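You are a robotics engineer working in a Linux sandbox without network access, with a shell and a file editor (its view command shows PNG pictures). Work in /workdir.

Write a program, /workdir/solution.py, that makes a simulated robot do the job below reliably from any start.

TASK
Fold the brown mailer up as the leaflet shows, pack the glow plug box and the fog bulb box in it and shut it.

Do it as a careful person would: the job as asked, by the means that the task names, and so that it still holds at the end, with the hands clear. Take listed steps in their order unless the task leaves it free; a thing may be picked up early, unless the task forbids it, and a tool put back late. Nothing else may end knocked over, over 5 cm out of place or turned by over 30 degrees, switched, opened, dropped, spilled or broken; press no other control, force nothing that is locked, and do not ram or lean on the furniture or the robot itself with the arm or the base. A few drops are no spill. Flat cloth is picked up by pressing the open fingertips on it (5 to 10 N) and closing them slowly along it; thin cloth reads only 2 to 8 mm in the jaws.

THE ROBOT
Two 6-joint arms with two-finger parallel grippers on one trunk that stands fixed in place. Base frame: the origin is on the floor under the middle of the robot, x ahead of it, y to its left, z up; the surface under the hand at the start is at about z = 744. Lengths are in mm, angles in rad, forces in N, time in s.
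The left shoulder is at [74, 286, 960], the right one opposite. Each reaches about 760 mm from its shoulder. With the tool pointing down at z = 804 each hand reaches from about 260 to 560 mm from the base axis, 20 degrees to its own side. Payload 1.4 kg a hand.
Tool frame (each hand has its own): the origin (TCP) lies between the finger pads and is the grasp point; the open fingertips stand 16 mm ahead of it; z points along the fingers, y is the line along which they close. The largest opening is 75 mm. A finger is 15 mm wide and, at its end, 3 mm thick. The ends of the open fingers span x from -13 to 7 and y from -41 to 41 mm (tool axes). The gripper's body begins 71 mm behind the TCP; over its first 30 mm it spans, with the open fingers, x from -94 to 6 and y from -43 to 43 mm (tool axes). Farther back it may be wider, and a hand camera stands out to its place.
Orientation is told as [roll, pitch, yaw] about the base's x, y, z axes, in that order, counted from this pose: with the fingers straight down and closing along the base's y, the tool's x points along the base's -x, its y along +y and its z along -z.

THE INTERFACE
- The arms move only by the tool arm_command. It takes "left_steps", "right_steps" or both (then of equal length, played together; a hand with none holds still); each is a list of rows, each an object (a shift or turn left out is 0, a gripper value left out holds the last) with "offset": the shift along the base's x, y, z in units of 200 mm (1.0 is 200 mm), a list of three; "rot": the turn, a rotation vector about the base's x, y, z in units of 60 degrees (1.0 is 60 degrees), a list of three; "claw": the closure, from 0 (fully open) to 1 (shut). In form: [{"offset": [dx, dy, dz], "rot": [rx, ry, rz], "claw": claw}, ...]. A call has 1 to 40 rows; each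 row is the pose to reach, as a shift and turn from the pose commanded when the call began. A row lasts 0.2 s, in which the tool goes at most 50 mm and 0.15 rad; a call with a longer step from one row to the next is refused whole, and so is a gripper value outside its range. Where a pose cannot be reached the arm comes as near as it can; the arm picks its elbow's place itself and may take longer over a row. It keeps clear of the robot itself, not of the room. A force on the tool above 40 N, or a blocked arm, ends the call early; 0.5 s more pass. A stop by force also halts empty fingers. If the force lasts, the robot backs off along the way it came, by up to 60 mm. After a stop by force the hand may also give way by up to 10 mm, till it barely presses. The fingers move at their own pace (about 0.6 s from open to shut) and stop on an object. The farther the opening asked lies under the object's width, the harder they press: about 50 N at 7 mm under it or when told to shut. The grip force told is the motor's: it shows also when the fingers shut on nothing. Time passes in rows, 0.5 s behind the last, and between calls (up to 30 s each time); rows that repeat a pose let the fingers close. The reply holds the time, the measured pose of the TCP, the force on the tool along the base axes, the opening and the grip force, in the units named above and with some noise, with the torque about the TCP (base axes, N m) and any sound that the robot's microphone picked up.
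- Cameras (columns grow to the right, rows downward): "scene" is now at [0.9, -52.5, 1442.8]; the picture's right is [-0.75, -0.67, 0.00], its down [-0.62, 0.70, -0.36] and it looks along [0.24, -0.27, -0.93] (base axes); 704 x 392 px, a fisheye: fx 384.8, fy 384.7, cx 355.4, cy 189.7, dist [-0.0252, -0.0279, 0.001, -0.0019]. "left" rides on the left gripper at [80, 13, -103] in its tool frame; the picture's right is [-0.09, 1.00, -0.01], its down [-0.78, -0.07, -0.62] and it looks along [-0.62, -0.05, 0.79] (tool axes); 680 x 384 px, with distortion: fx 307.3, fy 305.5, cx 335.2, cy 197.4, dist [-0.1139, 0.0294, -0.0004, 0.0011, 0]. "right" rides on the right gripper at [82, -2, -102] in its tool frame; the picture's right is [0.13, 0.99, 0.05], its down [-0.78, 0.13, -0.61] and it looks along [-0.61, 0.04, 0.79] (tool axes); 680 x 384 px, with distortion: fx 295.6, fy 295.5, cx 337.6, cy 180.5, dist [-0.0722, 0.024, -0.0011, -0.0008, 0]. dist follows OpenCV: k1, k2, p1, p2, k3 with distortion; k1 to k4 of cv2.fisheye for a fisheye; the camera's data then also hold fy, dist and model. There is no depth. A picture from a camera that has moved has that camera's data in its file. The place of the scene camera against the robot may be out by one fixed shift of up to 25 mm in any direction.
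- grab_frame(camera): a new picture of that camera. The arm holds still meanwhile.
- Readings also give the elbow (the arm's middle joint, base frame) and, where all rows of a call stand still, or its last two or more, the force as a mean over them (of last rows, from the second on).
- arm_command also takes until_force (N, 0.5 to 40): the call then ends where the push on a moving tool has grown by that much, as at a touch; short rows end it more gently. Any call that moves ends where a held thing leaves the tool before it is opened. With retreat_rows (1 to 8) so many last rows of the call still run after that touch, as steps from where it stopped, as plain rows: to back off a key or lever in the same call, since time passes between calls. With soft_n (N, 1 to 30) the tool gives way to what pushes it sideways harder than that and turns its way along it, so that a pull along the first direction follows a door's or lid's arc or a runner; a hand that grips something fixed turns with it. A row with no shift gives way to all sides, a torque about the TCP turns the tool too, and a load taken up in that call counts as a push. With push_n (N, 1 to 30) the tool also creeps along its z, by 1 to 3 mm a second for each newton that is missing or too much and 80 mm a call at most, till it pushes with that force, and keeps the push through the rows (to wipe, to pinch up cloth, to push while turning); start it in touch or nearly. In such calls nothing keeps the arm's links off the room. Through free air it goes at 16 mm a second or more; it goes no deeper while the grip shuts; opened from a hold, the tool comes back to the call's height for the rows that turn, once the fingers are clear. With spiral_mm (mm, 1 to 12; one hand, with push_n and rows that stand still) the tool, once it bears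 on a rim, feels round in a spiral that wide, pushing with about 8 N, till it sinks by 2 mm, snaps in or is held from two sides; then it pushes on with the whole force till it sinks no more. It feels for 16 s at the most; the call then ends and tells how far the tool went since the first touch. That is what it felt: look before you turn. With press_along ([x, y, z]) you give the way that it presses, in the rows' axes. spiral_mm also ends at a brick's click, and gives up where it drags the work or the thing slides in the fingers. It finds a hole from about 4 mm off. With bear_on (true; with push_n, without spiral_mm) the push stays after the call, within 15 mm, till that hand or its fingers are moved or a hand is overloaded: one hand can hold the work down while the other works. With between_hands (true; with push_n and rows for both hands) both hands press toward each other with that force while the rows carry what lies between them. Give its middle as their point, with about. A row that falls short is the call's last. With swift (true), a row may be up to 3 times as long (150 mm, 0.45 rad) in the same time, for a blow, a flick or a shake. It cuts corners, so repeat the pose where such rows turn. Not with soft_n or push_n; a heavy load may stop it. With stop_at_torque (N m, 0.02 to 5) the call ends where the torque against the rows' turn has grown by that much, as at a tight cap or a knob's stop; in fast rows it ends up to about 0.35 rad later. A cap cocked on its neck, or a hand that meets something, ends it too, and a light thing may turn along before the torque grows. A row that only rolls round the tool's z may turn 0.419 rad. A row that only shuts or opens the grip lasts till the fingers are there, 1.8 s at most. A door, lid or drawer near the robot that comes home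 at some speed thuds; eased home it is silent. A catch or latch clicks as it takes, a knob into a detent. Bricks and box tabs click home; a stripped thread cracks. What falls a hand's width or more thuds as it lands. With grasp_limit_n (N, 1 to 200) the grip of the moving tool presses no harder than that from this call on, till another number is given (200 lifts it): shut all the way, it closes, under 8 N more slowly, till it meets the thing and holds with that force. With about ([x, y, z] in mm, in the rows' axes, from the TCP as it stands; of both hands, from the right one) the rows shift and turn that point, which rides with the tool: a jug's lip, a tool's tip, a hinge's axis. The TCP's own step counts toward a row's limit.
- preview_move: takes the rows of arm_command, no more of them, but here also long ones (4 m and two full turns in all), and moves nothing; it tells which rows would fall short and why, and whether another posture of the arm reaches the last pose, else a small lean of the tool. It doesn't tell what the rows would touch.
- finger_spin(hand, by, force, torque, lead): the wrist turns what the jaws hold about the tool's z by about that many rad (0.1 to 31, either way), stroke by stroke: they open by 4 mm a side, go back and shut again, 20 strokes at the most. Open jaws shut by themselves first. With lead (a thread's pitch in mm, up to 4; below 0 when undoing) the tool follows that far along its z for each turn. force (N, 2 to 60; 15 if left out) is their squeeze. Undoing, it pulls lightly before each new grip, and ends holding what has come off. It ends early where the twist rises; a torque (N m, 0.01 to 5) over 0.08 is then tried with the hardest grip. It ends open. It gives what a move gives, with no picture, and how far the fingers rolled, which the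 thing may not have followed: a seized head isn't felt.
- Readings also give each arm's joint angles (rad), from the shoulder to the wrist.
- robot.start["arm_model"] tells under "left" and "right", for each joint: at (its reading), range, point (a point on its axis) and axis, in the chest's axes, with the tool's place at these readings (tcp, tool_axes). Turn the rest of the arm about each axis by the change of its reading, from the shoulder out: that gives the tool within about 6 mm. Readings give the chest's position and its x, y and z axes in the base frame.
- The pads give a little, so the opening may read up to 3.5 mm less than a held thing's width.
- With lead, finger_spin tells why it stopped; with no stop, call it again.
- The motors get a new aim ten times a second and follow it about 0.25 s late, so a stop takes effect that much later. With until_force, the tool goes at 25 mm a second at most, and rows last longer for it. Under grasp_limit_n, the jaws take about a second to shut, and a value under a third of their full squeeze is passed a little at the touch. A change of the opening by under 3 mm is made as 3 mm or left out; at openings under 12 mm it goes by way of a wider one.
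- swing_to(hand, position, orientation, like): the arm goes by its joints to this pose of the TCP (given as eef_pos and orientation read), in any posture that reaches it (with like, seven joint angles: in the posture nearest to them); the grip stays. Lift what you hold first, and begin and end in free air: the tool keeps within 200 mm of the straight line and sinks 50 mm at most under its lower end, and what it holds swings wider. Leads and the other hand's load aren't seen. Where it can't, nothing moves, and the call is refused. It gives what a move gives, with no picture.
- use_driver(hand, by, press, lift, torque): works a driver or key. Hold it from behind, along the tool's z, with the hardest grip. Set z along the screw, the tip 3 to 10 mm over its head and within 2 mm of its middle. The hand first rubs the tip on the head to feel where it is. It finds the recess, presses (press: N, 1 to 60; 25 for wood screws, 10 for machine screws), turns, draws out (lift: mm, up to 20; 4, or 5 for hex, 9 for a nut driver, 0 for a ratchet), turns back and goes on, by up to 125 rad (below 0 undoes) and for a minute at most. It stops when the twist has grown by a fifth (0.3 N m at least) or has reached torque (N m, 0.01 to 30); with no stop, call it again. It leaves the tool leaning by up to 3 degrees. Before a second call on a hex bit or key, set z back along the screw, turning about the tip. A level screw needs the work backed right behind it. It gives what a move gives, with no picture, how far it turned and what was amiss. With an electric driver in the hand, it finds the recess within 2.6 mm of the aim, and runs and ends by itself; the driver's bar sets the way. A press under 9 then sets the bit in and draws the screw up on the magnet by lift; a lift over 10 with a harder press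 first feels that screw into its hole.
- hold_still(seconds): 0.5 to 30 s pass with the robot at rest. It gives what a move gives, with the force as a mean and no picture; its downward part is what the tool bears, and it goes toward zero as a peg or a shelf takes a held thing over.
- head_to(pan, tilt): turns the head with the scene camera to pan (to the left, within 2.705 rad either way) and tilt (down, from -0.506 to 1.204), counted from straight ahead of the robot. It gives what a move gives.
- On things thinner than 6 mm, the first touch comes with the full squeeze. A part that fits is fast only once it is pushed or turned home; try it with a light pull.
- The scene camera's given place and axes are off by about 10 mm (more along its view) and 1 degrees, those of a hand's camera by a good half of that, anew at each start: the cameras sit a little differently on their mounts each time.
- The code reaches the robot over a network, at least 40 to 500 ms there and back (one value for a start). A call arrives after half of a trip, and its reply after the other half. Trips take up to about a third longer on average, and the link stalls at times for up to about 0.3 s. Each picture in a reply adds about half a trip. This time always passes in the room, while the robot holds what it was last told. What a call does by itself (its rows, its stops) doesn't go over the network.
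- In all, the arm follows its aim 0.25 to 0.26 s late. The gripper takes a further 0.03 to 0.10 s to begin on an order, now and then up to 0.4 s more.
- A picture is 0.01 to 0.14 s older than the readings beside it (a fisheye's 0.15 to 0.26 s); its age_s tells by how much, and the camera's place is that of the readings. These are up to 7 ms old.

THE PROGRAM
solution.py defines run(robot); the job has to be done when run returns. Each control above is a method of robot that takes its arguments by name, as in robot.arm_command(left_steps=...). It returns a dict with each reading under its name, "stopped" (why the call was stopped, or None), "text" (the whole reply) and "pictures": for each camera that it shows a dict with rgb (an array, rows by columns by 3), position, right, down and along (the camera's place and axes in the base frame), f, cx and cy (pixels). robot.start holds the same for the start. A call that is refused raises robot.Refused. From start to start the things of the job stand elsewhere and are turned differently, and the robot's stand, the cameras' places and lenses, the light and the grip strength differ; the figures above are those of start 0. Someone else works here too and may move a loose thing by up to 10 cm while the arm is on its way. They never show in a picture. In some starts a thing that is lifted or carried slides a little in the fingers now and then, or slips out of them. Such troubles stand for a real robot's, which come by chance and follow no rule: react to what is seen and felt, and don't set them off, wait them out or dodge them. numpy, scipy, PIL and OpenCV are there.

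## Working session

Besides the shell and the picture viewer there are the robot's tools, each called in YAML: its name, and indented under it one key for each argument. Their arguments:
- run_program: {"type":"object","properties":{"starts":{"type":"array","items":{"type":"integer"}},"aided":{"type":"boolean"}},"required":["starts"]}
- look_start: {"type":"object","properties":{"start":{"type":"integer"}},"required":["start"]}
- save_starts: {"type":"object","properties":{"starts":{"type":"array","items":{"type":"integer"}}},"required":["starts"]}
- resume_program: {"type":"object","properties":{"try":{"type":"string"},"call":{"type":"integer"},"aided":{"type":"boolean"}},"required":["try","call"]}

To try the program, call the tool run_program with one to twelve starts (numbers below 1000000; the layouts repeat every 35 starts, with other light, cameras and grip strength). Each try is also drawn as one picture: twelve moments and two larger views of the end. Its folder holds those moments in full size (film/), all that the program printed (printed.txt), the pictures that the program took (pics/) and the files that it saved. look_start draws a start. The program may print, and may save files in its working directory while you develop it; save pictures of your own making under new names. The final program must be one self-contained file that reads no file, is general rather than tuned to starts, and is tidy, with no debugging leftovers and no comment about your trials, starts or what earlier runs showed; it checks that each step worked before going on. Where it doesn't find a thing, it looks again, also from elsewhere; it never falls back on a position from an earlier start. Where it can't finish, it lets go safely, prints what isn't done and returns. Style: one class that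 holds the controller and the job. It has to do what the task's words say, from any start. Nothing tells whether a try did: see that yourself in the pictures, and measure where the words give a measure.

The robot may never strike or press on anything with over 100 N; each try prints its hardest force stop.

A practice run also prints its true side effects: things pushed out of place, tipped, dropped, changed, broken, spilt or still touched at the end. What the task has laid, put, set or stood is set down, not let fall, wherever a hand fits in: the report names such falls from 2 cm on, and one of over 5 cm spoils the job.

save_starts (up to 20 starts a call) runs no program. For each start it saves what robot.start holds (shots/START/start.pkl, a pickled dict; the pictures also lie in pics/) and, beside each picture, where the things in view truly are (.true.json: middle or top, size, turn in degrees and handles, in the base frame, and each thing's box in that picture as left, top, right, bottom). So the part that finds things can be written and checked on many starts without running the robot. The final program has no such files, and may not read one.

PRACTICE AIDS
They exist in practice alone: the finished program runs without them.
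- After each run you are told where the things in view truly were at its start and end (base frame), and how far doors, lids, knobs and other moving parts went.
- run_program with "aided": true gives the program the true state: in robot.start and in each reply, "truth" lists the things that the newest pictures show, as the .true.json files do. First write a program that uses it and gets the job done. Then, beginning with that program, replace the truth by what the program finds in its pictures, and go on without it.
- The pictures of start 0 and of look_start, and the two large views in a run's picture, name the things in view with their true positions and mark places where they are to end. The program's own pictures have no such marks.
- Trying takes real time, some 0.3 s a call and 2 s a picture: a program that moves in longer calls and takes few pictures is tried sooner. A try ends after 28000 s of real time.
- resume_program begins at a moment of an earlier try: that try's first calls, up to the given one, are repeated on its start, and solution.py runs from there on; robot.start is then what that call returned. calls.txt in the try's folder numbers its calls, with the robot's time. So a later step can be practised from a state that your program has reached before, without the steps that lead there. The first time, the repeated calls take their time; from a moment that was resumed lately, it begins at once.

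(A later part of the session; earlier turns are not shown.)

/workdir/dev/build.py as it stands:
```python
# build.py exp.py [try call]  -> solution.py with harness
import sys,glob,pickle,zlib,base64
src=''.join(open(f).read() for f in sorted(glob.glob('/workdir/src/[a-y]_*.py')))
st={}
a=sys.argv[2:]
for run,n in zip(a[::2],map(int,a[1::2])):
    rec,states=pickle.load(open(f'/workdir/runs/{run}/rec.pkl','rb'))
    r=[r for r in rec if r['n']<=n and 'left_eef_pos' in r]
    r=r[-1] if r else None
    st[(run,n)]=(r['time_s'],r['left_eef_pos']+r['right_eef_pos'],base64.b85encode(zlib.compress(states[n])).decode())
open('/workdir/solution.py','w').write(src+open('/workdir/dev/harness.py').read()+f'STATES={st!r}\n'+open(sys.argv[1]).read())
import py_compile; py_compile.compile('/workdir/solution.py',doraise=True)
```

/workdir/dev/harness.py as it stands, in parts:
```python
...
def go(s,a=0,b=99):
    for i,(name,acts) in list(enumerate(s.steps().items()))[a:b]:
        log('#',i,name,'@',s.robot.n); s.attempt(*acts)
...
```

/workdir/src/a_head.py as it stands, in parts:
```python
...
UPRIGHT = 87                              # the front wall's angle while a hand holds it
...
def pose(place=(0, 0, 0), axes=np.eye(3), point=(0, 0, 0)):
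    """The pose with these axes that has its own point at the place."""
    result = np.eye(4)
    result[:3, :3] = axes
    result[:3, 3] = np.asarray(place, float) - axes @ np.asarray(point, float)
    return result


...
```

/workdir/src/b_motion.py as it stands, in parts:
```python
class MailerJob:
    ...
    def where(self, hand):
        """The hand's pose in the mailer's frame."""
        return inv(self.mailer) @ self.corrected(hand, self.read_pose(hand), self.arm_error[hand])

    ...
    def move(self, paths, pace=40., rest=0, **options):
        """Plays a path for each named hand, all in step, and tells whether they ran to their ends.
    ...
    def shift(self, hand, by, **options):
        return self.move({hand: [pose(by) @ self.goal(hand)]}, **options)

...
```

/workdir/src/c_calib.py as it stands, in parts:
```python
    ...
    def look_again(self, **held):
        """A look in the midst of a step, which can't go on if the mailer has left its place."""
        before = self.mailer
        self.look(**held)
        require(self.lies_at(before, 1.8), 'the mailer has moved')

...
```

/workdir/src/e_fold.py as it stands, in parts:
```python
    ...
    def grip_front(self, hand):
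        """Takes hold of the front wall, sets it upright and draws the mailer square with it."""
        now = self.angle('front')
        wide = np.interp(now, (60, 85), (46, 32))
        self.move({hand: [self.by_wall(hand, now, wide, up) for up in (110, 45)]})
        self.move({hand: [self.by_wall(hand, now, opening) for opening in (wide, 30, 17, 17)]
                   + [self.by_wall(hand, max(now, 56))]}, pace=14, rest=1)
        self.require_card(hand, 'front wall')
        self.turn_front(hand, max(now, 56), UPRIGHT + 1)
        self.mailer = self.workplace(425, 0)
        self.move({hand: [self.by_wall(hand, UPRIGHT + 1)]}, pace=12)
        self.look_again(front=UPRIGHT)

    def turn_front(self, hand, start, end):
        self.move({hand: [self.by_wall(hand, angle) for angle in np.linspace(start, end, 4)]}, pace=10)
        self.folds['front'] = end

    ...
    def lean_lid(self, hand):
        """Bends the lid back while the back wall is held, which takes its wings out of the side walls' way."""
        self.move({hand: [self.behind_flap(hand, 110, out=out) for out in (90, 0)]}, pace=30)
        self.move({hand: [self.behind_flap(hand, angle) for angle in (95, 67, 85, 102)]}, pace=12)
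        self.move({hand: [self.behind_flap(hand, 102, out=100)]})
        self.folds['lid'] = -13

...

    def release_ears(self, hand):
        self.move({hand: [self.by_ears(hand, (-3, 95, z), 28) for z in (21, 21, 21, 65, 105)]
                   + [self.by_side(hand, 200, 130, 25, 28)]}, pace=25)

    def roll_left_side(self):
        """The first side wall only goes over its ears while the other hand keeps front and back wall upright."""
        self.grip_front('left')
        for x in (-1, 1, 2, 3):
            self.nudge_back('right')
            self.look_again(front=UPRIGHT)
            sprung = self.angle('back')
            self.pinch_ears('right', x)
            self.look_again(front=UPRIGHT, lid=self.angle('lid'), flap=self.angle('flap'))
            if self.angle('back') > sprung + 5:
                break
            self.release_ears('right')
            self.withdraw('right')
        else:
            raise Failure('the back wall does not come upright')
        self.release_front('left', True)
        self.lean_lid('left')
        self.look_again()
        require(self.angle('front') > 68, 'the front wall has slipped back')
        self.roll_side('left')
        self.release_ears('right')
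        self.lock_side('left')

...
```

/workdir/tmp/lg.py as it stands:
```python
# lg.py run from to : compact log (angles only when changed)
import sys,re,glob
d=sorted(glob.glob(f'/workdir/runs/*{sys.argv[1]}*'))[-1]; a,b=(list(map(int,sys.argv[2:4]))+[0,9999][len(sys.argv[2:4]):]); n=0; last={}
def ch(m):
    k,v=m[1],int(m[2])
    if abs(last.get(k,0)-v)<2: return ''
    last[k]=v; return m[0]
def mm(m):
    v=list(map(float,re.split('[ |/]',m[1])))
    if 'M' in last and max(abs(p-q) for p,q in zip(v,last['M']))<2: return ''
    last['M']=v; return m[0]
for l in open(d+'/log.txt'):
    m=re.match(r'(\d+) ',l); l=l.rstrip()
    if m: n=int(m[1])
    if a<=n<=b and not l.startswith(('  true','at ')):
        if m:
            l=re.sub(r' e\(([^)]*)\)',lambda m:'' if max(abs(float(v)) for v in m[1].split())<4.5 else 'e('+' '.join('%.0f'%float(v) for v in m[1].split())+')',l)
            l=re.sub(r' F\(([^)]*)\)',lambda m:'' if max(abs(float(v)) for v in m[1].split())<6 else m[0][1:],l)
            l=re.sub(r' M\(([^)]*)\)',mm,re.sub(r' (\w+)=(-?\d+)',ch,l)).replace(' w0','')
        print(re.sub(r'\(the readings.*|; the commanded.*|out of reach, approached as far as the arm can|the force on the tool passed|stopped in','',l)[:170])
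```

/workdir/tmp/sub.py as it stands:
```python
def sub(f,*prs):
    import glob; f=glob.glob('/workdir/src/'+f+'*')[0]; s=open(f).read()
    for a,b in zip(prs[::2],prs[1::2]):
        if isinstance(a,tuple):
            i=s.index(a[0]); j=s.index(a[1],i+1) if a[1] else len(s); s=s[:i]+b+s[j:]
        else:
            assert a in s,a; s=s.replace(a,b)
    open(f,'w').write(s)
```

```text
truly, parts that move: brown mailer left wall top turns from 90 (shut) to 0 (open) degrees: 0 at the start, 0 to 73 on the way, 33.9 at the end; brown mailer left outer wall turns from 90 (shut) to 0 (open) degrees: -0 at the start, -0 to 90.6 on the way, 52.2 at the end; brown mailer right front ear turns from 90 (shut) to 0 (open) degrees: -0 at the start, -0 to 172 on the way, 90.5 at the end; brown mailer left inner wall turns from 90 (shut) to 0 (open) degrees: 0 at the start, 0 to 123.7 on the way, 66.7 at the end; brown mailer right outer wall turns from 90 (shut) to 0 (open) degrees: -0 at the start, -0.1 to 85 on the way, 33.1 at the end; brown mailer right wall top turns from 90 (shut) to 0 (open) degrees: 0 at the start, -0.1 to 6.1 on the way, 0.2 at the end; brown mailer left back ear turns from 90 (shut) to 0 (open) degrees: 0 at the start, -1.3 to 172 on the way, 89.1 at the end; brown mailer left front ear turns from 90 (shut) to 0 (open) degrees: -0 at the start, -0 to 172 on the way, 84.1 at the end
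Setback: the tabs of the left wall do not click home.
Setback: the tabs of the left wall do not click home.
Setback: the tabs of the left wall do not click home.
Setback: the tabs of the left wall do not click home.
Setback: the tabs of the left wall do not click home.

start 45: the program ran to its end; ended at 1109 s after 398 calls; force stops 0; side effects: none; picture: runs/088_start45/film.png
truly, at the start (base frame, mm): brown mailer middle [429.0, -73.0, 749.0], turned -90.0 degrees; glow plug box middle [341.0, -331.0, 760.0], turned 115.0 degrees; brown mailer inside top [433.0, -73.0, 751.0], turned -90.0 degrees; fog bulb box middle [407.0, 386.0, 761.0], turned -118.0 degrees; brown mailer left front ear middle [347.0, 46.0, 749.0], turned to -0.0 degrees (shut 90.0, open 0.0); brown mailer left inner wall middle [429.0, 111.0, 749.0], turned to 0.0 degrees (shut 90.0, open 0.0); brown mailer left wall top middle [429.0, 81.0, 749.0], turned to 0.0 degrees (shut 90.0, open 0.0); brown mailer left outer wall middle [429.0, 52.0, 749.0], turned to -0.0 degrees (shut 90.0, open 0.0); brown mailer right front ear middle [348.0, -193.0, 749.0], turned to -0.0 degrees (shut 90.0, open 0.0); brown mailer front wall middle [347.0, -74.0, 749.0], turned to 0.0 degrees (shut 90.0, open 0.0); brown mailer right outer wall middle [430.0, -198.0, 749.0], turned to -0.0 degrees (shut 90.0, open 0.0); brown mailer left back ear middle [511.0, 47.0, 749.0], turned to 0.0 degrees (shut 90.0, open 0.0); brown mailer right wall top middle [430.0, -228.0, 749.0], turned to 0.0 degrees (shut 90.0, open 0.0); brown mailer right inner wall middle [430.0, -258.0, 749.0], turned to 0.0 degrees (shut 90.0, open 0.0); brown mailer right back ear middle [511.0, -193.0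, 749.0], turned to 0.0 degrees (shut 90.0, open 0.0); brown mailer back wall middle [512.0, -73.0, 749.0], turned to -0.0 degrees (shut 90.0, open 0.0)
truly, at the end (base frame, mm): brown mailer middle [424.0, -11.0, 749.0], turned -94.0 degrees; glow plug box middle [353.0, -395.0, 760.0], turned 180.0 degrees; brown mailer inside top [428.0, -12.0, 751.0], turned -94.0 degrees; fog bulb box middle [356.0, 389.0, 761.0], turned -179.0 degrees; brown mailer right inner wall middle [413.0, -181.0, 796.0], turned to 0.3 degrees (shut 90.0, open 0.0); brown mailer right wall top middle [415.0, -157.0, 780.0], turned to 0.2 degrees (shut 90.0, open 0.0); brown mailer right front ear middle [365.0, -102.0, 784.0], turned to 90.6 degrees (shut 90.0, open 0.0); brown mailer right outer wall middle [416.0, -132.0, 764.0], turned to 32.8 degrees (shut 90.0, open 0.0); brown mailer left front ear middle [378.0, 89.0, 784.0], turned to 84.3 degrees (shut 90.0, open 0.0); brown mailer left inner wall middle [431.0, 96.0, 810.0], turned to 66.9 degrees (shut 90.0, open 0.0); brown mailer left outer wall middle [432.0, 103.0, 770.0], turned to 52.2 degrees (shut 90.0, open 0.0); brown mailer right lid wing middle [511.0, -124.0, 851.0], turned to 0.0 degrees (shut 90.0, open 0.0); brown mailer right back ear middle [456.0, -108.0, 780.0], turned to 90.8 degrees (shut 90.0, open 0.0); brown mailer left lid wing middle [526.0, 88.0, 851.0], turned to -0.1 degrees (shut 90.0, open 0.0)
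truly, parts that move: brown mailer left front ear turns from 90 (shut) to 0 (open) degrees: -0 at the start, -0 to 172 on the way, 84.3 at the end; brown mailer left inner wall turns from 90 (shut) to 0 (open) degrees: 0 at the start, 0 to 122.7 on the way, 66.9 at the end; brown mailer left wall top turns from 90 (shut) to 0 (open) degrees: 0 at the start, 0 to 73.2 on the way, 34.2 at the end; brown mailer left outer wall turns from 90 (shut) to 0 (open) degrees: -0 at the start, -0 to 90.6 on the way, 52.2 at the end; brown mailer right front ear turns from 90 (shut) to 0 (open) degrees: -0 at the start, -0 to 172 on the way, 90.6 at the end; brown mailer front wall turns from 90 (shut) to 0 (open) degrees: 0 at the start, 0 to 89 on the way, 51.5 at the end; brown mailer right outer wall turns from 90 (shut) to 0 (open) degrees: -0 at the start, -0.1 to 84.8 on the way, 32.8 at the end; brown mailer left back ear turns from 90 (shut) to 0 (open) degrees: 0 at the start, -1.3 to 171.7 on the way, 89.1 at the end
Setback: the tabs of the left wall do not click home.
Setback: the tabs of the left wall do not click home.
Setback: the tabs of the left wall do not click home.
Setback: the tabs of the left wall do not click home.
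Setback: the tabs of the left wall do not click home.

start 47: the program ran to its end; ended at 57 s after 60 calls; force stops 0; side effects: none; picture: runs/088_start47/film.png
truly, at the start (base frame, mm): brown mailer middle [364.0, 80.0, 749.0], turned -90.0 degrees; glow plug box middle [472.0, 490.0, 761.0], turned 23.0 degrees; brown mailer inside top [368.0, 80.0, 751.0], turned -90.0 degrees; fog bulb box middle [522.0, -243.0, 763.0], turned -119.0 degrees; brown mailer left front ear middle [283.0, 200.0, 749.0], turned to -0.0 degrees (shut 90.0, open 0.0); brown mailer left wall top middle [365.0, 235.0, 749.0], turned to 0.0 degrees (shut 90.0, open 0.0); brown mailer left outer wall middle [364.0, 205.0, 749.0], turned to -0.0 degrees (shut 90.0, open 0.0); brown mailer left inner wall middle [365.0, 264.0, 749.0], turned to 0.0 degrees (shut 90.0, open 0.0); brown mailer left back ear middle [446.0, 199.0, 749.0], turned to 0.0 degrees (shut 90.0, open 0.0); brown mailer front wall middle [281.0, 81.0, 749.0], turned to 0.0 degrees (shut 90.0, open 0.0); brown mailer back wall middle [447.0, 80.0, 749.0], turned to -0.0 degrees (shut 90.0, open 0.0); brown mailer left lid wing middle [530.0, 186.0, 749.0], turned to 0.0 degrees (shut 90.0, open 0.0); brown mailer lid middle [528.0, 79.0, 749.0], turned to -0.0 degrees (shut 90.0, open 0.0); brown mailer right front ear middle [281.0, -39.0, 749.0], turned to -0.0 degrees (shut 90.0, open 0.0); brown mailer right outer wall middle [363.0, -45.0, 749.0], turned to -0.0 degrees (shut 90.0, open 0.0); brown mailer right back ear middle [445.0, -40.0, 749.0], turned to 0.0 degrees (shut 90.0, open 0.0)
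truly, at the end (base frame, mm): brown mailer middle [364.0, 80.0, 749.0], turned -90.0 degrees; glow plug box middle [472.0, 490.0, 761.0], turned 23.0 degrees; brown mailer inside top [368.0, 80.0, 751.0], turned -90.0 degrees; fog bulb box middle [522.0, -243.0, 763.0], turned -119.0 degrees; brown mailer left inner wall middle [365.0, 264.0, 749.0], turned to 0.0 degrees (shut 90.0, open 0.0); brown mailer left front ear middle [283.0, 200.0, 749.0], turned to -0.0 degrees (shut 90.0, open 0.0); brown mailer left wall top middle [365.0, 235.0, 749.0], turned to 0.0 degrees (shut 90.0, open 0.0); brown mailer left outer wall middle [364.0, 205.0, 749.0], turned to -0.0 degrees (shut 90.0, open 0.0); brown mailer left back ear middle [446.0, 199.0, 749.0], turned to 0.0 degrees (shut 90.0, open 0.0); brown mailer right inner wall middle [363.0, -104.0, 749.0], turned to 0.0 degrees (shut 90.0, open 0.0); brown mailer front wall middle [281.0, 81.0, 749.0], turned to 0.0 degrees (shut 90.0, open 0.0); brown mailer right wall top middle [363.0, -75.0, 749.0], turned to 0.0 degrees (shut 90.0, open 0.0); brown mailer right front ear middle [281.0, -39.0, 749.0], turned to -0.0 degrees (shut 90.0, open 0.0); brown mailer left lid wing middle [530.0, 186.0, 749.0], turned to 0.0 degrees (shut 90.0, open 0.0); brown mailer right outer wall middle [363.0, -45.0, 749.0], turned to -0.0 degrees (shut 90.0, open 0.0)
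truly, parts that move: brown mailer left front ear turns from 90 (shut) to 0 (open) degrees: -0 at the start, -0 to -0 on the way, -0 at the end; brown mailer left wall top turns from 90 (shut) to 0 (open) degrees: 0 at the start, 0 to 0 on the way, 0 at the end; brown mailer left outer wall turns from 90 (shut) to 0 (open) degrees: -0 at the start, -0 to -0 on the way, -0 at the end; brown mailer left inner wall turns from 90 (shut) to 0 (open) degrees: 0 at the start, 0 to 0 on the way, 0 at the end; brown mailer left back ear turns from 90 (shut) to 0 (open) degrees: 0 at the start, 0 to 0 on the way, 0 at the end; brown mailer front wall turns from 90 (shut) to 0 (open) degrees: 0 at the start, 0 to 0 on the way, 0 at the end; brown mailer back wall turns from 90 (shut) to 0 (open) degrees: -0 at the start, -0 to -0 on the way, -0 at the end; brown mailer left lid wing turns from 90 (shut) to 0 (open) degrees: 0 at the start, 0 to 0 on the way, 0 at the end
Setback: the flat mailer is nowhere to be seen.
Setback: the flat mailer is nowhere to be seen.
Setback: the flat mailer is nowhere to be seen.
Setback: the flat mailer is nowhere to be seen.
Setback: the flat mailer is nowhere to be seen.

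start 48: the program ran to its end; ended at 1087 s after 489 calls; force stops 5, the hardest at 47 N; side effects: none; picture: runs/088_start48/film.png
truly, at the start (base frame, mm): brown mailer middle [372.0, 133.0, 740.0], turned -112.0 degrees; glow plug box middle [412.0, 588.0, 751.0], turned 84.0 degrees; brown mailer inside top [375.0, 131.0, 741.0], turned -112.0 degrees; fog bulb box middle [545.0, -161.0, 753.0], turned -115.0 degrees; brown mailer left front ear middle [339.0, 274.0, 740.0], turned to -0.0 degrees (shut 90.0, open 0.0); brown mailer front wall middle [295.0, 163.0, 740.0], turned to 0.0 degrees (shut 90.0, open 0.0); brown mailer left outer wall middle [417.0, 249.0, 740.0], turned to -0.0 degrees (shut 90.0, open 0.0); brown mailer left wall top middle [428.0, 277.0, 740.0], turned to 0.0 degrees (shut 90.0, open 0.0); brown mailer left inner wall middle [439.0, 304.0, 740.0], turned to 0.0 degrees (shut 90.0, open 0.0); brown mailer left back ear middle [491.0, 214.0, 740.0], turned to 0.0 degrees (shut 90.0, open 0.0); brown mailer right front ear middle [252.0, 51.0, 740.0], turned to -0.0 degrees (shut 90.0, open 0.0); brown mailer back wall middle [449.0, 102.0, 740.0], turned to -0.0 degrees (shut 90.0, open 0.0); brown mailer right outer wall middle [326.0, 16.0, 740.0], turned to -0.0 degrees (shut 90.0, open 0.0); brown mailer right wall top middle [315.0, -11.0, 740.0], turned to 0.0 degrees (shut 90.0, open 0.0); brown mailer left lid wing middle [565.0, 171.0, 740.0], turned to 0.0 degrees (shut 90.0, open 0.0); brown mailer right back ear middle [404.0, -9.0, 740.0], turned to 0.0 degrees (shut 90.0, open 0.0)
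truly, at the end (base frame, mm): brown mailer middle [428.0, 0.0, 740.0], turned -89.0 degrees; glow plug box middle [412.0, 588.0, 751.0], turned 84.0 degrees; brown mailer inside top [432.0, 0.0, 741.0], turned -89.0 degrees; fog bulb box middle [427.0, -45.0, 756.0], turned -178.0 degrees; brown mailer right wall top middle [430.0, -95.0, 793.0], turned to 87.4 degrees (shut 90.0, open 0.0); brown mailer left wall top middle [426.0, 95.0, 793.0], turned to 86.6 degrees (shut 90.0, open 0.0); brown mailer right outer wall middle [430.0, -98.0, 766.0], turned to 89.5 degrees (shut 90.0, open 0.0); brown mailer right lid wing middle [500.0, -105.0, 847.0], turned to 0.0 degrees (shut 90.0, open 0.0); brown mailer right inner wall middle [430.0, -91.0, 767.0], turned to 91.8 degrees (shut 90.0, open 0.0); brown mailer left lid wing middle [496.0, 108.0, 847.0], turned to 1.2 degrees (shut 90.0, open 0.0); brown mailer left inner wall middle [427.0, 91.0, 767.0], turned to 92.6 degrees (shut 90.0, open 0.0)
truly, parts that move: brown mailer left front ear turns from 90 (shut) to 0 (open) degrees: -0 at the start, -0 to 172 on the way, 89.5 at the end; brown mailer front wall turns from 90 (shut) to 0 (open) degrees: 0 at the start, 0 to 89.5 on the way, 89.5 at the end; brown mailer left outer wall turns from 90 (shut) to 0 (open) degrees: -0 at the start, -0.5 to 90.5 on the way, 89.5 at the end; brown mailer left wall top turns from 90 (shut) to 0 (open) degrees: 0 at the start, 0 to 98.2 on the way, 86.6 at the end; brown mailer left inner wall turns from 90 (shut) to 0 (open) degrees: 0 at the start, 0 to 109.4 on the way, 92.6 at the end; brown mailer left back ear turns from 90 (shut) to 0 (open) degrees: 0 at the start, -1.3 to 172 on the way, 89.5 at the end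; brown mailer right front ear turns from 90 (shut) to 0 (open) degrees: -0 at the start, -0 to 169.2 on the way, 89.5 at the end; brown mailer back wall turns from 90 (shut) to 0 (open) degrees: -0 at the start, -0.5 to 91.5 on the way, 90.4 at the end
Setback: there is no room to fold the mailer.
Setback: the back wall does not stay up.
Setback: the left hand has missed the glow plug box.
Setback: the left hand has missed the glow plug box.
Setback: the left hand has missed the glow plug box.
Setback: the left hand has missed the glow plug box.
Setback: the left hand has missed the glow plug box.

start 50: the program ran to its end; ended at 889 s after 381 calls; force stops 0; side effects: none; picture: runs/088_start50/film.png
truly, at the start (base frame, mm): brown mailer middle [483.0, -48.0, 734.0], turned 41.0 degrees; glow plug box middle [474.0, 339.0, 746.0], turned 42.0 degrees; brown mailer inside top [480.0, -45.0, 736.0], turned 41.0 degrees; fog bulb box middle [488.0, -274.0, 746.0], turned -152.0 degrees; brown mailer tuck flap middle [324.0, 135.0, 734.0], turned to -0.0 degrees (shut 90.0, open 0.0); brown mailer left inner wall middle [344.0, -169.0, 734.0], turned to 0.0 degrees (shut 90.0, open 0.0); brown mailer right lid wing middle [454.0, 147.0, 734.0], turned to 0.0 degrees (shut 90.0, open 0.0); brown mailer left wall top middle [366.0, -150.0, 734.0], turned to 0.0 degrees (shut 90.0, open 0.0); brown mailer left front ear middle [446.0, -188.0, 734.0], turned to -0.0 degrees (shut 90.0, open 0.0)
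truly, at the end (base frame, mm): brown mailer middle [433.0, -1.0, 734.0], turned -89.0 degrees; glow plug box middle [435.0, 24.0, 749.0], turned -89.0 degrees; brown mailer inside top [437.0, -1.0, 736.0], turned -89.0 degrees; fog bulb box middle [433.0, -46.0, 749.0], turned -179.0 degrees; brown mailer left wall top middle [431.0, 94.0, 787.0], turned to 90.0 degrees (shut 90.0, open 0.0); brown mailer left outer wall middle [431.0, 97.0, 761.0], turned to 89.5 degrees (shut 90.0, open 0.0); brown mailer left lid wing middle [431.0, 86.0, 766.0], turned to 88.8 degrees (shut 90.0, open 0.0); brown mailer lid middle [434.0, -1.0, 785.0], turned to 91.1 degrees (shut 90.0, open 0.0); brown mailer tuck flap middle [379.0, -2.0, 759.0], turned to 88.4 degrees (shut 90.0, open 0.0); brown mailer front wall middle [376.0, -2.0, 760.0], turned to 89.2 degrees (shut 90.0, open 0.0); brown mailer back wall middle [489.0, 0.0, 761.0], turned to 91.3 degrees (shut 90.0, open 0.0); brown mailer right wall top middle [435.0, -96.0, 787.0], turned to 90.0 degrees (shut 90.0, open 0.0); brown mailer right lid wing middle [435.0, -89.0, 766.0], turned to 88.8 degrees (shut 90.0, open 0.0); brown mailer right inner wall middle [435.0, -93.0, 761.0], turned to 89.2 degrees (shut 90.0, open 0.0); brown mailer right outer wall middle [435.0, -100.0, 761.0], turned to 89.5 degrees (shut 90.0, open 0.0); mailer leaflet middle [797.0, 173.0, 865.0], turned -83.0 degrees
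truly, parts that move: brown mailer tuck flap turns from 90 (shut) to 0 (open) degrees: -0 at the start, -1.3 to 127.6 on the way, 88.4 at the end; brown mailer left inner wall turns from 90 (shut) to 0 (open) degrees: 0 at the start, 0 to 109.1 on the way, 89.3 at the end; brown mailer right lid wing turns from 90 (shut) to 0 (open) degrees: 0 at the start, -0.8 to 172 on the way, 88.8 at the end; brown mailer left wall top turns from 90 (shut) to 0 (open) degrees: 0 at the start, 0 to 99.1 on the way, 90 at the end; brown mailer left front ear turns from 90 (shut) to 0 (open) degrees: -0 at the start, -0 to 172 on the way, 89.5 at the end; brown mailer left outer wall turns from 90 (shut) to 0 (open) degrees: -0 at the start, -0 to 90.5 on the way, 89.5 at the end; brown mailer left back ear turns from 90 (shut) to 0 (open) degrees: 0 at the start, -1.3 to 172 on the way, 89.5 at the end; brown mailer lid turns from 90 (shut) to 0 (open) degrees: -0 at the start, -14.7 to 91.1 on the way, 91.1 at the end

start 51: the program ran to its end; ended at 787 s after 338 calls; force stops 0; side effects: none; picture: runs/088_start51/film.png
truly, at the start (base frame, mm): brown mailer middle [426.0, -49.0, 737.0], turned -98.0 degrees; glow plug box middle [521.0, 287.0, 750.0], turned -20.0 degrees; brown mailer inside top [430.0, -50.0, 739.0], turned -98.0 degrees; fog bulb box middle [460.0, -373.0, 751.0], turned 19.0 degrees; brown mailer left front ear middle [362.0, 81.0, 737.0], turned to -0.0 degrees (shut 90.0, open 0.0); brown mailer left wall top middle [448.0, 104.0, 737.0], turned to 0.0 degrees (shut 90.0, open 0.0); brown mailer left outer wall middle [444.0, 74.0, 737.0], turned to -0.0 degrees (shut 90.0, open 0.0); brown mailer left inner wall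 middle [452.0, 133.0, 737.0], turned to 0.0 degrees (shut 90.0, open 0.0); brown mailer front wall middle [344.0, -38.0, 737.0], turned to 0.0 degrees (shut 90.0, open 0.0); brown mailer left back ear middle [524.0, 57.0, 737.0], turned to 0.0 degrees (shut 90.0, open 0.0); brown mailer back wall middle [509.0, -61.0, 737.0], turned to -0.0 degrees (shut 90.0, open 0.0); brown mailer right front ear middle [328.0, -156.0, 737.0], turned to -0.0 degrees (shut 90.0, open 0.0); brown mailer left lid wing middle [605.0, 32.0, 737.0], turned to 0.0 degrees (shut 90.0, open 0.0); brown mailer right outer wall middle [408.0, -173.0, 737.0], turned to -0.0 degrees (shut 90.0, open 0.0); brown mailer right wall top middle [404.0, -203.0, 737.0], turned to 0.0 degrees (shut 90.0, open 0.0); brown mailer lid middle [589.0, -73.0, 737.0], turned to -0.0 degrees (shut 90.0, open 0.0)
truly, at the end (base frame, mm): brown mailer middle [483.0, -16.0, 737.0], turned -94.0 degrees; glow plug box middle [487.0, 8.0, 753.0], turned -94.0 degrees; brown mailer inside top [487.0, -17.0, 739.0], turned -94.0 degrees; fog bulb box middle [477.0, -63.0, 754.0], turned -4.0 degrees; brown mailer left lid wing middle [494.0, 71.0, 823.0], turned to 88.3 degrees (shut 90.0, open 0.0); brown mailer left wall top middle [489.0, 79.0, 791.0], turned to 88.2 degrees (shut 90.0, open 0.0); brown mailer left outer wall middle [490.0, 82.0, 764.0], turned to 89.5 degrees (shut 90.0, open 0.0); brown mailer left inner wall middle [489.0, 75.0, 765.0], turned to 91.1 degrees (shut 90.0, open 0.0); brown mailer left front ear middle [457.0, 81.0, 763.0], turned to 89.5 degrees (shut 90.0, open 0.0); brown mailer tuck flap middle [448.0, -14.0, 869.0], turned to 70.2 degrees (shut 90.0, open 0.0); brown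 mailer lid middle [504.0, -18.0, 833.0], turned to 37.3 degrees (shut 90.0, open 0.0); brown mailer back wall middle [539.0, -20.0, 764.0], turned to 91.3 degrees (shut 90.0, open 0.0); brown mailer front wall middle [426.0, -13.0, 764.0], turned to 89.5 degrees (shut 90.0, open 0.0); brown mailer right lid wing middle [482.0, -104.0, 823.0], turned to 88.3 degrees (shut 90.0, open 0.0); brown mailer right wall top middle [477.0, -111.0, 791.0], turned to 90.3 degrees (shut 90.0, open 0.0); brown mailer right outer wall middle [476.0, -115.0, 764.0], turned to 89.5 degrees (shut 90.0, open 0.0)
truly, parts that move: brown mailer left front ear turns from 90 (shut) to 0 (open) degrees: -0 at the start, -0 to 172 on the way, 89.5 at the end; brown mailer left wall top turns from 90 (shut) to 0 (open) degrees: 0 at the start, 0 to 98.6 on the way, 88.2 at the end; brown mailer left outer wall turns from 90 (shut) to 0 (open) degrees: -0 at the start, -0 to 90.5 on the way, 89.5 at the end; brown mailer left inner wall turns from 90 (shut) to 0 (open) degrees: 0 at the start, -0.1 to 110.3 on the way, 91.1 at the end; brown mailer front wall turns from 90 (shut) to 0 (open) degrees: 0 at the start, 0 to 89.5 on the way, 89.5 at the end; brown mailer left back ear turns from 90 (shut) to 0 (open) degrees: 0 at the start, -1.3 to 172 on the way, 89.5 at the end; brown mailer back wall turns from 90 (shut) to 0 (open) degrees: -0 at the start, -0.6 to 91.5 on the way, 91.3 at the end; brown mailer right front ear turns from 90 (shut) to 0 (open) degrees: -0 at the start, -0 to 172 on the way, 89.5 at the end

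start 52: the program ran to its end; ended at 863 s after 344 calls; force stops 0; side effects: none; picture: runs/088_start52/film.png
truly, at the start (base frame, mm): brown mailer middle [468.0, 93.0, 744.0], turned -117.0 degrees; glow plug box middle [427.0, 344.0, 755.0], turned -98.0 degrees; brown mailer inside top [472.0, 91.0, 745.0], turned -117.0 degrees; fog bulb box middle [669.0, -229.0, 756.0], turned -152.0 degrees; brown mailer front wall middle [395.0, 131.0, 744.0], turned to 0.0 degrees (shut 90.0, open 0.0); brown mailer right front ear middle [341.0, 24.0, 744.0], turned to -0.0 degrees (shut 90.0, open 0.0); brown mailer left front ear middle [450.0, 237.0, 744.0], turned to -0.0 degrees (shut 90.0, open 0.0); brown mailer right outer wall middle [412.0, -18.0, 744.0], turned to -0.0 degrees (shut 90.0, open 0.0); brown mailer right wall top middle [398.0, -45.0, 744.0], turned to 0.0 degrees (shut 90.0, open 0.0); brown mailer left outer wall middle [525.0, 204.0, 744.0], turned to -0.0 degrees (shut 90.0, open 0.0); brown mailer right inner wall middle [385.0, -71.0, 744.0], turned to 0.0 degrees (shut 90.0, open 0.0); brown mailer left wall top middle [539.0, 231.0, 744.0], turned to 0.0 degrees (shut 90.0, open 0.0); brown mailer back wall middle [543.0, 55.0, 744.0], turned to -0.0 degrees (shut 90.0, open 0.0); brown mailer left inner wall middle [552.0, 257.0, 744.0], turned to 0.0 degrees (shut 90.0, open 0.0); brown mailer right back ear middle [487.0, -51.0, 744.0], turned to 0.0 degrees (shut 90.0, open 0.0); brown mailer left back ear middle [596.0, 162.0, 744.0], turned to 0.0 degrees (shut 90.0, open 0.0)
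truly, at the end (base frame, mm): brown mailer middle [437.0, 0.0, 744.0], turned -90.0 degrees; glow plug box middle [440.0, 27.0, 758.0], turned 90.0 degrees; brown mailer inside top [441.0, 0.0, 745.0], turned -90.0 degrees; fog bulb box middle [433.0, -44.0, 759.0], turned -179.0 degrees; brown mailer left wall top middle [436.0, 95.0, 798.0], turned to 79.0 degrees (shut 90.0, open 0.0); brown mailer left outer wall middle [436.0, 98.0, 771.0], turned to 89.6 degrees (shut 90.0, open 0.0); brown mailer left lid wing middle [436.0, 87.0, 775.0], turned to 88.9 degrees (shut 90.0, open 0.0); brown mailer left inner wall middle [436.0, 91.0, 772.0], turned to 100.1 degrees (shut 90.0, open 0.0); brown mailer left front ear middle [404.0, 95.0, 769.0], turned to 89.5 degrees (shut 90.0, open 0.0); brown mailer lid middle [437.0, 0.0, 794.0], turned to 91.0 degrees (shut 90.0, open 0.0); brown mailer back wall middle [493.0, 0.0, 770.0], turned to 91.4 degrees (shut 90.0, open 0.0); brown mailer tuck flap middle [383.0, -1.0, 769.0], turned to 88.6 degrees (shut 90.0, open 0.0); brown mailer front wall middle [380.0, -1.0, 770.0], turned to 89.0 degrees (shut 90.0, open 0.0); brown mailer right lid wing middle [437.0, -86.0, 775.0], turned to 94.5 degrees (shut 90.0, open 0.0); brown mailer right wall top middle [438.0, -95.0, 797.0], turned to 89.4 degrees (shut 90.0, open 0.0); brown mailer right inner wall middle [438.0, -92.0, 771.0], turned to 89.9 degrees (shut 90.0, open 0.0)
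truly, parts that move: brown mailer front wall turns from 90 (shut) to 0 (open) degrees: 0 at the start, 0 to 89.6 on the way, 89 at the end; brown mailer right front ear turns from 90 (shut) to 0 (open) degrees: -0 at the start, -0 to 172 on the way, 89.5 at the end; brown mailer left front ear turns from 90 (shut) to 0 (open) degrees: -0 at the start, -0.1 to 172 on the way, 89.5 at the end; brown mailer right outer wall turns from 90 (shut) to 0 (open) degrees: -0 at the start, -0.1 to 90.5 on the way, 89.5 at the end; brown mailer right wall top turns from 90 (shut) to 0 (open) degrees: 0 at the start, 0 to 98.3 on the way, 89.4 at the end; brown mailer left outer wall turns from 90 (shut) to 0 (open) degrees: -0 at the start, -0 to 90.6 on the way, 89.6 at the end; brown mailer right inner wall turns from 90 (shut) to 0 (open) degrees: 0 at the start, 0 to 107.5 on the way, 89.9 at the end; brown mailer left wall top turns from 90 (shut) to 0 (open) degrees: 0 at the start, 0 to 82.3 on the way, 79 at the end

start 53: the program ran to its end; ended at 880 s after 380 calls; force stops 0; side effects: none; picture: runs/088_start53/film.png
truly, at the start (base frame, mm): brown mailer middle [415.0, 36.0, 742.0], turned 168.0 degrees; glow plug box middle [532.0, -288.0, 754.0], turned -128.0 degrees; brown mailer inside top [415.0, 32.0, 744.0], turned 168.0 degrees; fog bulb box middle [503.0, 293.0, 754.0], turned -131.0 degrees; brown mailer right lid wing middle [276.0, -103.0, 742.0], turned to 0.0 degrees (shut 90.0, open 0.0); brown mailer lid middle [380.0, -124.0, 742.0], turned to -0.0 degrees (shut 90.0, open 0.0); brown mailer right back ear middle [281.0, -18.0, 742.0], turned to 0.0 degrees (shut 90.0, open 0.0); brown mailer back wall middle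 [398.0, -45.0, 742.0], turned to -0.0 degrees (shut 90.0, open 0.0); brown mailer tuck flap middle [364.0, -200.0, 742.0], turned to -0.0 degrees (shut 90.0, open 0.0); brown mailer right outer wall middle [293.0, 63.0, 742.0], turned to -0.0 degrees (shut 90.0, open 0.0); brown mailer right wall top middle [264.0, 69.0, 742.0], turned to -0.0 degrees (shut 90.0, open 0.0); brown mailer left lid wing middle [484.0, -148.0, 742.0], turned to 0.0 degrees (shut 90.0, open 0.0); brown mailer right inner wall middle [235.0, 76.0, 742.0], turned to -0.0 degrees (shut 90.0, open 0.0); brown mailer left back ear middle [515.0, -69.0, 742.0], turned to 0.0 degrees (shut 90.0, open 0.0); brown mailer right front ear middle [316.0, 142.0, 742.0], turned to -0.0 degrees (shut 90.0, open 0.0); brown mailer front wall middle [433.0, 117.0, 742.0], turned to 0.0 degrees (shut 90.0, open 0.0)
truly, at the end (base frame, mm): brown mailer middle [433.0, 2.0, 742.0], turned -88.0 degrees; brown mailer inside top [437.0, 2.0, 744.0], turned -88.0 degrees; fog bulb box middle [430.0, 51.0, 757.0], turned -178.0 degrees; brown mailer left wall top middle [430.0, 97.0, 796.0], turned to 81.8 degrees (shut 90.0, open 0.0); brown mailer left outer wall middle [430.0, 100.0, 769.0], turned to 89.5 degrees (shut 90.0, open 0.0); brown mailer left lid wing middle [430.0, 89.0, 774.0], turned to 88.8 degrees (shut 90.0, open 0.0); brown mailer left inner wall middle [430.0, 93.0, 770.0], turned to 97.3 degrees (shut 90.0, open 0.0); brown mailer left front ear middle [398.0, 96.0, 768.0], turned to 89.5 degrees (shut 90.0, open 0.0); brown mailer lid middle [433.0, 2.0, 793.0], turned to 91.0 degrees (shut 90.0, open 0.0); brown mailer back wall middle [489.0, 3.0, 769.0], turned to 91.4 degrees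 (shut 90.0, open 0.0); brown mailer tuck flap middle [379.0, 0.0, 768.0], turned to 88.5 degrees (shut 90.0, open 0.0); brown mailer front wall middle [376.0, 0.0, 769.0], turned to 89.1 degrees (shut 90.0, open 0.0); brown mailer right wall top middle [436.0, -93.0, 795.0], turned to 94.9 degrees (shut 90.0, open 0.0); brown mailer right inner wall middle [435.0, -90.0, 769.0], turned to 85.4 degrees (shut 90.0, open 0.0); brown mailer right back ear middle [467.0, -92.0, 767.0], turned to 89.5 degrees (shut 90.0, open 0.0); brown mailer right outer wall middle [436.0, -97.0, 769.0], turned to 89.5 degrees (shut 90.0, open 0.0)
truly, parts that move: brown mailer right lid wing turns from 90 (shut) to 0 (open) degrees: 0 at the start, -0.9 to 172 on the way, 87.5 at the end; brown mailer lid turns from 90 (shut) to 0 (open) degrees: -0 at the start, -13.3 to 91 on the way, 91 at the end; brown mailer right back ear turns from 90 (shut) to 0 (open) degrees: 0 at the start, -3.3 to 172 on the way, 89.5 at the end; brown mailer back wall turns from 90 (shut) to 0 (open) degrees: -0 at the start, -0.5 to 92.4 on the way, 91.4 at the end; brown mailer tuck flap turns from 90 (shut) to 0 (open) degrees: -0 at the start, -0.9 to 139.7 on the way, 88.5 at the end; brown mailer right outer wall turns from 90 (shut) to 0 (open) degrees: -0 at the start, -0.1 to 90.5 on the way, 89.5 at the end; brown mailer right wall top turns from 90 (shut) to 0 (open) degrees: -0 at the start, -0.1 to 98.7 on the way, 94.9 at the end; brown mailer left lid wing turns from 90 (shut) to 0 (open) degrees: 0 at the start, 0 to 172 on the way, 88.8 at the end
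```

```bash
cd /workdir; for s in 44 45 52 53 50; do a=$(grep '^# 7' runs/088_start$s/log.txt | awk '{print $NF}'); echo == $s; python3 tmp/lg.py 088_start$s $((a+10)) $((a+32)) | grep -v -E '^[0-9]+ [lr]\([^)]*\)( w[0-9]+)?$'; done
```

```text
== 44
195 look (429 -4|0) u0.00 back:81
196 r(5 -95 56) w28 M(-4 6 3|1/0) F=86 lbe=91 lfe=92 low=36 rbe=91 rfe=91 row=40
197 r(7 -95 21) w28 B=79
199 r(9 -94 21) w3 rbe=93 rfe=93
200 r(-33 -109 -17)e(32 11 20)F(-5 -2 26) w3 B=92 rfe=91 row=36
201 r(-9 -100 -3)e(12 4 10)F(-6 -3 18) w2
202 look (430 -4|1) u0.00 back:95
204 l(-96 295 150) w32 L=4
206 l(26 63 177) M(5 8 3|-4/0) L=-15
208 look (440 -4|-3) u0.00 front:83 back:90 lid:-14 flap:3
209 l(-8 176 27) M(-7 7 3|0/0)
210 l(-8 100 84) liw=2 low=88 lwt=3
211 l(-10 84 31)e(5 -2 5) w37 liw=63 low=90 lwt=67
212 l(-7 95 16) w8 lfe=90 liw=116 lwt=63
213 r(-7 -212 127) w28 M(-13 7 5|1/1)
214 l(-21 105 0)e(19 -40 7)F(1 4 18) w13 M(-0 -29 3|1/0) liw=112 lwt=68 row=31
215 l(-7 95 16) w8 M(-15 7 3|0/0) B=81 F=81 liw=123 lwt=56
216 l(-21 105 0)e(14 -30 9)F(-2 6 26) w16 M(-6 -21 3|0/0) liw=116 lwt=64
217 l(-7 95 16) w8 M(-14 7 4|0/0) liw=124 lwt=56
== 45
207 look (430 0|1) u0.00 back:82
208 r(5 -95 56) w28 M(-6 -4 2|-1/0) B=79 F=86 low=37 L=4 rbe=91 rfe=92 row=39
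212 r(-33 -109 -17)e(31 12 21)F(-3 -2 24) w3 B=92 row=37
213 r(-9 -100 -4)e(11 5 10)F(-5 -3 11) w2
214 look (430 -0|1) u0.00 back:95
218 l(26 63 177) M(2 -3 3|-5/0) L=-15
220 look (440 -2|-3) u0.00 front:82 back:90 lid:-13 flap:4
221 l(-8 176 27) M(-8 -2 2|-0/0) lbe=91 lfe=92
222 l(-8 100 84) liw=2 low=90 lwt=3
223 l(-10 84 31) w38 M(-10 -3 2|1/0) liw=60 lwt=72
224 l(-7 95 16) w8 M(-10 -3 4|1/1) lfe=90 liw=113 lwt=67
225 r(-7 -212 127) w28 M(-12 -6 5|1/1)
226 l(-21 105 0)e(17 -33 6)F(1 5 20) w15 M(-4 -33 2|1/0) liw=107 lwt=73 row=32
227 l(-7 95 16) w8 M(-12 -4 4|-0/0) B=81 F=81 liw=120 lwt=60
228 l(-21 105 0)e(12 -21 9)F(-3 4 25) w18 M(-10 -23 2|-0/0) liw=115 lwt=65
229 l(-7 95 16) w8 M(-11 -5 5|-0/0) liw=121 lwt=58
== 52
210 look (432 1|1) u0.00 back:79
211 r(5 -95 56) w28 M(4 -1 2|-1/1) B=79 F=85 lbe=91 low=35 rbe=92 row=40
215 r(-33 -109 -17)e(33 12 21)F(-2 -1 22) w3 B=92 F=87 row=36
216 r(-10 -100 -4)e(13 5 10)F(-3 -2 12) w3
217 look (432 -1|1) u0.00 back:94
218 l(-60 61 96) w32 M(4 2 1|-1/0)
221 l(26 63 177) M(15 4 1|-6/0) F=85 L=-13
223 look (443 1|-4) u0.00 front:80 back:91 lid:-13
224 l(-7 176 27) M(4 2 1|-1/0) lfe=91
225 l(-8 100 84)e(0 4 -4) M(0 0 1|1/0) liw=3 low=87 lwt=3
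226 l(-10 84 31)e(6 -3 5) w37 liw=58 low=89 lwt=73
227 l(-7 95 16) w8 M(-0 -2 2|2/1) liw=112 lwt=68
228 r(-7 -212 127) w28 M(-7 -2 3|-0/1) row=30
229 l(-22 105 0)e(18 -38 5)F(-2 7 19) w14 M(2 -33 1|-0/0) liw=100 low=91 lwt=80 !! heard: click, click
230 l(-7 95 16) w8 M(-4 2 2|-0/1) liw=103 lwt=78 L=-11 row=32
231 l(-22 105 0)e(14 -30 8)F(-0 6 25) w16 M(-1 -25 1|-1/0) liw=98 lwt=82
232 l(-7 95 16) w8 M(-4 3 1|-1/0) liw=100 lwt=80
== 53
239 look (431 2|1) u0.00 back:82
240 r(5 -95 56)e(-5 0 0) w28 M(5 -1 0|0/0) B=79 F=86 low=37 L=4 rbe=92 rfe=91 row=39
244 r(-33 -109 -17)e(33 14 22)F(-3 -1 23) w3 B=92 row=36
245 r(-9 -100 -4)e(14 6 11)F(-0 -1 8) w3
246 look (430 2|1) u0.00 back:95
250 l(26 63 177) M(16 -0 1|-6/0) L=-13
252 look (441 -0|-4) u0.00 front:81 back:91 lid:-12 flap:4
253 l(-8 176 27) M(4 2 0|0/0) lbe=90 lfe=92
254 l(-8 100 84) M(1 1 1|1/0) liw=2 low=87 lwt=3
255 l(-10 84 31)e(5 -5 4) w38 M(-1 -1 0|3/0) liw=57 low=89 lwt=74
256 l(-7 95 16)F(4 -3 -6) w9 M(-2 -1 2|3/1) lfe=90 liw=112 lwt=68
257 r(-7 -212 127) w28 M(-11 0 3|1/1) row=29
258 l(-22 105 0)e(19 -40 6)F(-5 5 20) w14 M(1 -34 0|1/0) liw=101 low=91 lwt=79
259 l(-7 95 16) w8 M(-8 4 1|0/0) B=83 F=83 liw=108 lwt=73
260 l(-22 105 0)e(16 -35 7)F(-3 5 25) w14 M(-0 -29 0|0/0) liw=100 lwt=81 !! heard: click, click
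261 l(-7 95 16) w9 M(-3 3 2|-1/1) B=88 F=86 liw=102 lwt=79 row=31
== 50
239 look (433 2|0) u0.00 back:83
240 r(5 -95 56) w28 M(-1 -3 3|-0/0) B=79 F=86 low=37 L=4 rfe=88 row=40
243 r(10 -95 19) w3 rfe=94
244 r(-33 -109 -17)e(32 12 20)F(-6 -2 26) w3 B=92 rfe=92 row=37
245 r(-9 -100 -3)e(13 3 10)F(-5 -2 11) w2
246 look (434 5|0) u0.00 ERR(0 5|-0) back:95 ro:37
247 l(-60 61 96) w32 M(-2 -6 3|1/0)
250 l(26 63 177) M(7 -5 3|-4/0) L=-15
252 look (442 -2|-2) u0.00 front:81 back:91 lid:-14 flap:6 lo:41
253 l(-8 176 27)e(-4 4 -2) M(-2 2 3|-1/0) lbe=91 lfe=91
254 l(-8 100 84) liw=2 low=90 lwt=3
255 l(-10 84 31) w37 liw=28 lwt=99
256 l(-7 95 16) w8 M(-3 -0 3|0/0) liw=108 lwt=72
257 r(-7 -212 127) w28 M(-5 -3 3|0/0) F=83
258 l(-21 105 1)e(17 -28 8)F(1 4 22) w16 M(4 -25 3|0/0) liw=100 lwt=81 row=33 !! heard: click, click
259 l(-7 95 16) w8 M(-3 2 4|-1/0) F=86
260 l(-21 105 1)e(12 -24 9)F(-5 5 26) w18 M(2 -21 3|-1/0) liw=87 lwt=94
261 l(-7 95 16) w9 M(-1 1 4|-1/0) liw=89 lwt=91
```

```bash
cd /workdir/tmp && python3 - <<'E'
from sub import sub
sub('e_', "    def release_ears(self", '''    def ease_ears(self, hand):
        """Lifts the pinched ears just off the floor, or their walls would lean into the side wall's way."""
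        wanted = self.where(hand)[2, 3] + 4
        self.move({hand: [pose((0, 0, 1)) @ self.where(hand)]}, pace=5, rest=1)
        for _ in range(4):
            short = wanted - self.where(hand)[2, 3]
            if short > .7:
                self.shift(hand, (0, 0, short), rest=1)

    def release_ears(self''',
"""        self.grip_front('left')
        for x in""", """        self.grip_front('left')
        self.turn_front('left', UPRIGHT, 92)
        for x in""",
"""            self.look_again(front=UPRIGHT)
            sprung""", """            self.look_again(front=90)
            sprung""",
"self.look_again(front=UPRIGHT, lid=", "self.look_again(front=90, lid=",
"""        self.lean_lid('left')
""", """        self.lean_lid('left')
        self.ease_ears('right')
""")
E
cd .. && cat > tmp/e.py <<'E'

class Dev(MailerJob):
    def main(s):
        s.go(7,8)
E
grep '^# 7' runs/088_start4[45]/log.txt; python3 dev/build.py tmp/e.py 088_start44 $(grep '^# 7' runs/088_start44/log.txt | awk '{print $NF}')
```

```text
runs/088_start44/log.txt:# 7 roll the left wall @ 185
runs/088_start45/log.txt:# 7 roll the left wall @ 197
```

```bash
cd /workdir && a=$(grep '^# 11' runs/088_start51/log.txt | awk '{print $NF}'); python3 tmp/lg.py 088_start51 $a 999 | grep -v -E '^[0-9]+ [lr]\([^)]*\)( w[0-9]+)?$'; a=$(grep '^# 12' runs/088_start52/log.txt | awk '{print $NF}'); python3 tmp/lg.py 088_start52 $a 999
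```

```text
281 look (437 -4|1) u0.00
282 r(61 -70 78) w51 M(3 2 1|-0/0) B=90 F=89 lbe=90 liw=91 lwt=88 L=-12 rfe=90 riw=89 row=90 rwt=90
283 r(61 -70 78) w2 L=-14
284 r(47 -95 36)e(6 22 35)F(3 1 10) w2 B=92 L=4
285 look (438 -5|1) u0.00 ERR right inner:7 lid:4
288 l(24 63 171) w2 low=90 T=69
289 l(33 63 184) w2 T=31
292 l(40 7 149)e(2 -5 9)F(-2 2 6) w45 T=115
293 l(41 6 141)e(-6 -3 5) w36 T=126
294 l(53 1 215) w11 T=66
296 look (438 -4|1) u0.00 ERR right inner:7 flap:65
297 look (438 -4|1) u0.00 ERR right inner:7
300 l(30 94 110) w2 M(1 2 1|0/0) llw=70
301 l(39 105 110) w2 llw=31
304 l(42 76 112) w45 llw=112
305 l(49 58 109) w7 llw=172
306 l(40 82 67)e(6 -21 37)F(-2 2 18) w7
307 r(50 -165 113) w40 lfe=90
308 look (437 -4|1) u0.00 lw:172
311 r(30 -94 110) w2 rlw=69
312 r(39 -105 110) w2 rlw=30
315 r(42 -76 112) w45 rlw=111
316 r(49 -58 109) w6 rlw=172
317 l(44 69 88)e(4 -10 18)F(2 -1 8) w6 r(45 -70 87)e(5 8 18)F(-2 -1 8) w6
318 l(61 138 110) w11 r(61 -138 110) w11 llw=104 L=-4 rlw=94
319 l(55 166 124) r(55 -166 124)
320 look (435 -3|1) u0.00 ERR lid:8 ERR right inner:7 flap:17 lw:99 rw:99
# 12 shut the lid @ 320
321 look (435 -3|1) u0.00 ERR lid:10 ERR right inner:7 flap:12 lw:103
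322 l(-25 59 128) M(3 2 1|-0/0)
323 l(-30 69 128) llw=86
325 look (435 -4|1) u0.00 ERR lid:10 ERR right inner:7 lw:86
327 r(-30 -69 128) rlw=86
329 look (435 -4|1) u0.00 ERR flap:-55 ERR right inner:7 rw:90
331 l(23 11 141)e(23 -10 23)F(-0 5 21) w28 T=104
332 l(-37 5 65) w32 M(41 -13 1|-3/0) llw=88 L=73 rlw=88 T=71
333 l(-59 9 66) w62 M(48 -13 1|-5/0) L=37
336 l(-196 408 226) w74 r(-213 -392 226) w75
337 look (480 -19|-4) u0.09 lid:35 flap:89 rw:86
338 l(-0 171 141) w74 M(3 3 1|-0/0)
Traceback (most recent call last):
  File "solution.py", line 1671, in run
    try: j.main()
         ~~~~~~^^
  File "solution.py", line 1724, in main
    def main(s): s.go()
                 ~~~~^^
  File "solution.py", line 1712, in go
    log('#',i,name,'@',s.robot.n); s.attempt(*acts)
                                   ~~~~~~~~~^^^^^^^
  File "solution.py", line 1590, in attempt
    action()
    ~~~~~~^^
  File "solution.py", line 1562, in shut_lid
    self.look('left')     # a lid that stands ajar only shows from the side
    ~~~~~~~~~^^^^^^^^
TypeError: logged_look() takes 1 positional argument but 2 were given

t= 786.5
330 look (431 1|0) u0.00 lid:-3 lw:100 rw:97
# 12 shut the lid @ 330
331 look (431 1|0) u0.00
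332 l(-25 59 128) M(4 0 1|-0/0) F=90 lbe=90 lfe=90 liw=100 llw=104 low=90 lwt=79 L=-3 rbe=90 rlw=95 rwt=89 T=67
333 l(-30 69 128) llw=84
334 l(-40 166 153) rfe=90 riw=90 row=90
335 look (431 0|1) u0.00 lw:85
336 l(62 2 193) w44 B=91
337 l(36 10 146)e(-0 -7 3)F(3 -2 6) w27 L=6 T=124
338 l(-38 5 65)e(7 -5 9) w32 M(6 -1 1|0/0) llw=88 L=71
339 l(-59 9 66)e(10 -4 6) w62 L=74 T=101
340 l(-54 1 78) w62 L=91 T=89
341 l(-99 290 150) w62
342 l(-198 401 219) w74 r(-205 -399 219) w75
343 look (432 -0|1) u0.00 lid:92 flap:90
344 l(-0 171 141) w74
Traceback (most recent call last):
  File "solution.py", line 1671, in run
    try: j.main()
         ~~~~~~^^
  File "solution.py", line 1724, in main
    def main(s): s.go()
                 ~~~~^^
  File "solution.py", line 1712, in go
    log('#',i,name,'@',s.robot.n); s.attempt(*acts)
                                   ~~~~~~~~~^^^^^^^
  File "solution.py", line 1590, in attempt
    action()
    ~~~~~~^^
  File "solution.py", line 1562, in shut_lid
    self.look('left')     # a lid that stands ajar only shows from the side
    ~~~~~~~~~^^^^^^^^
TypeError: logged_look() takes 1 positional argument but 2 were given

t= 862.9
```

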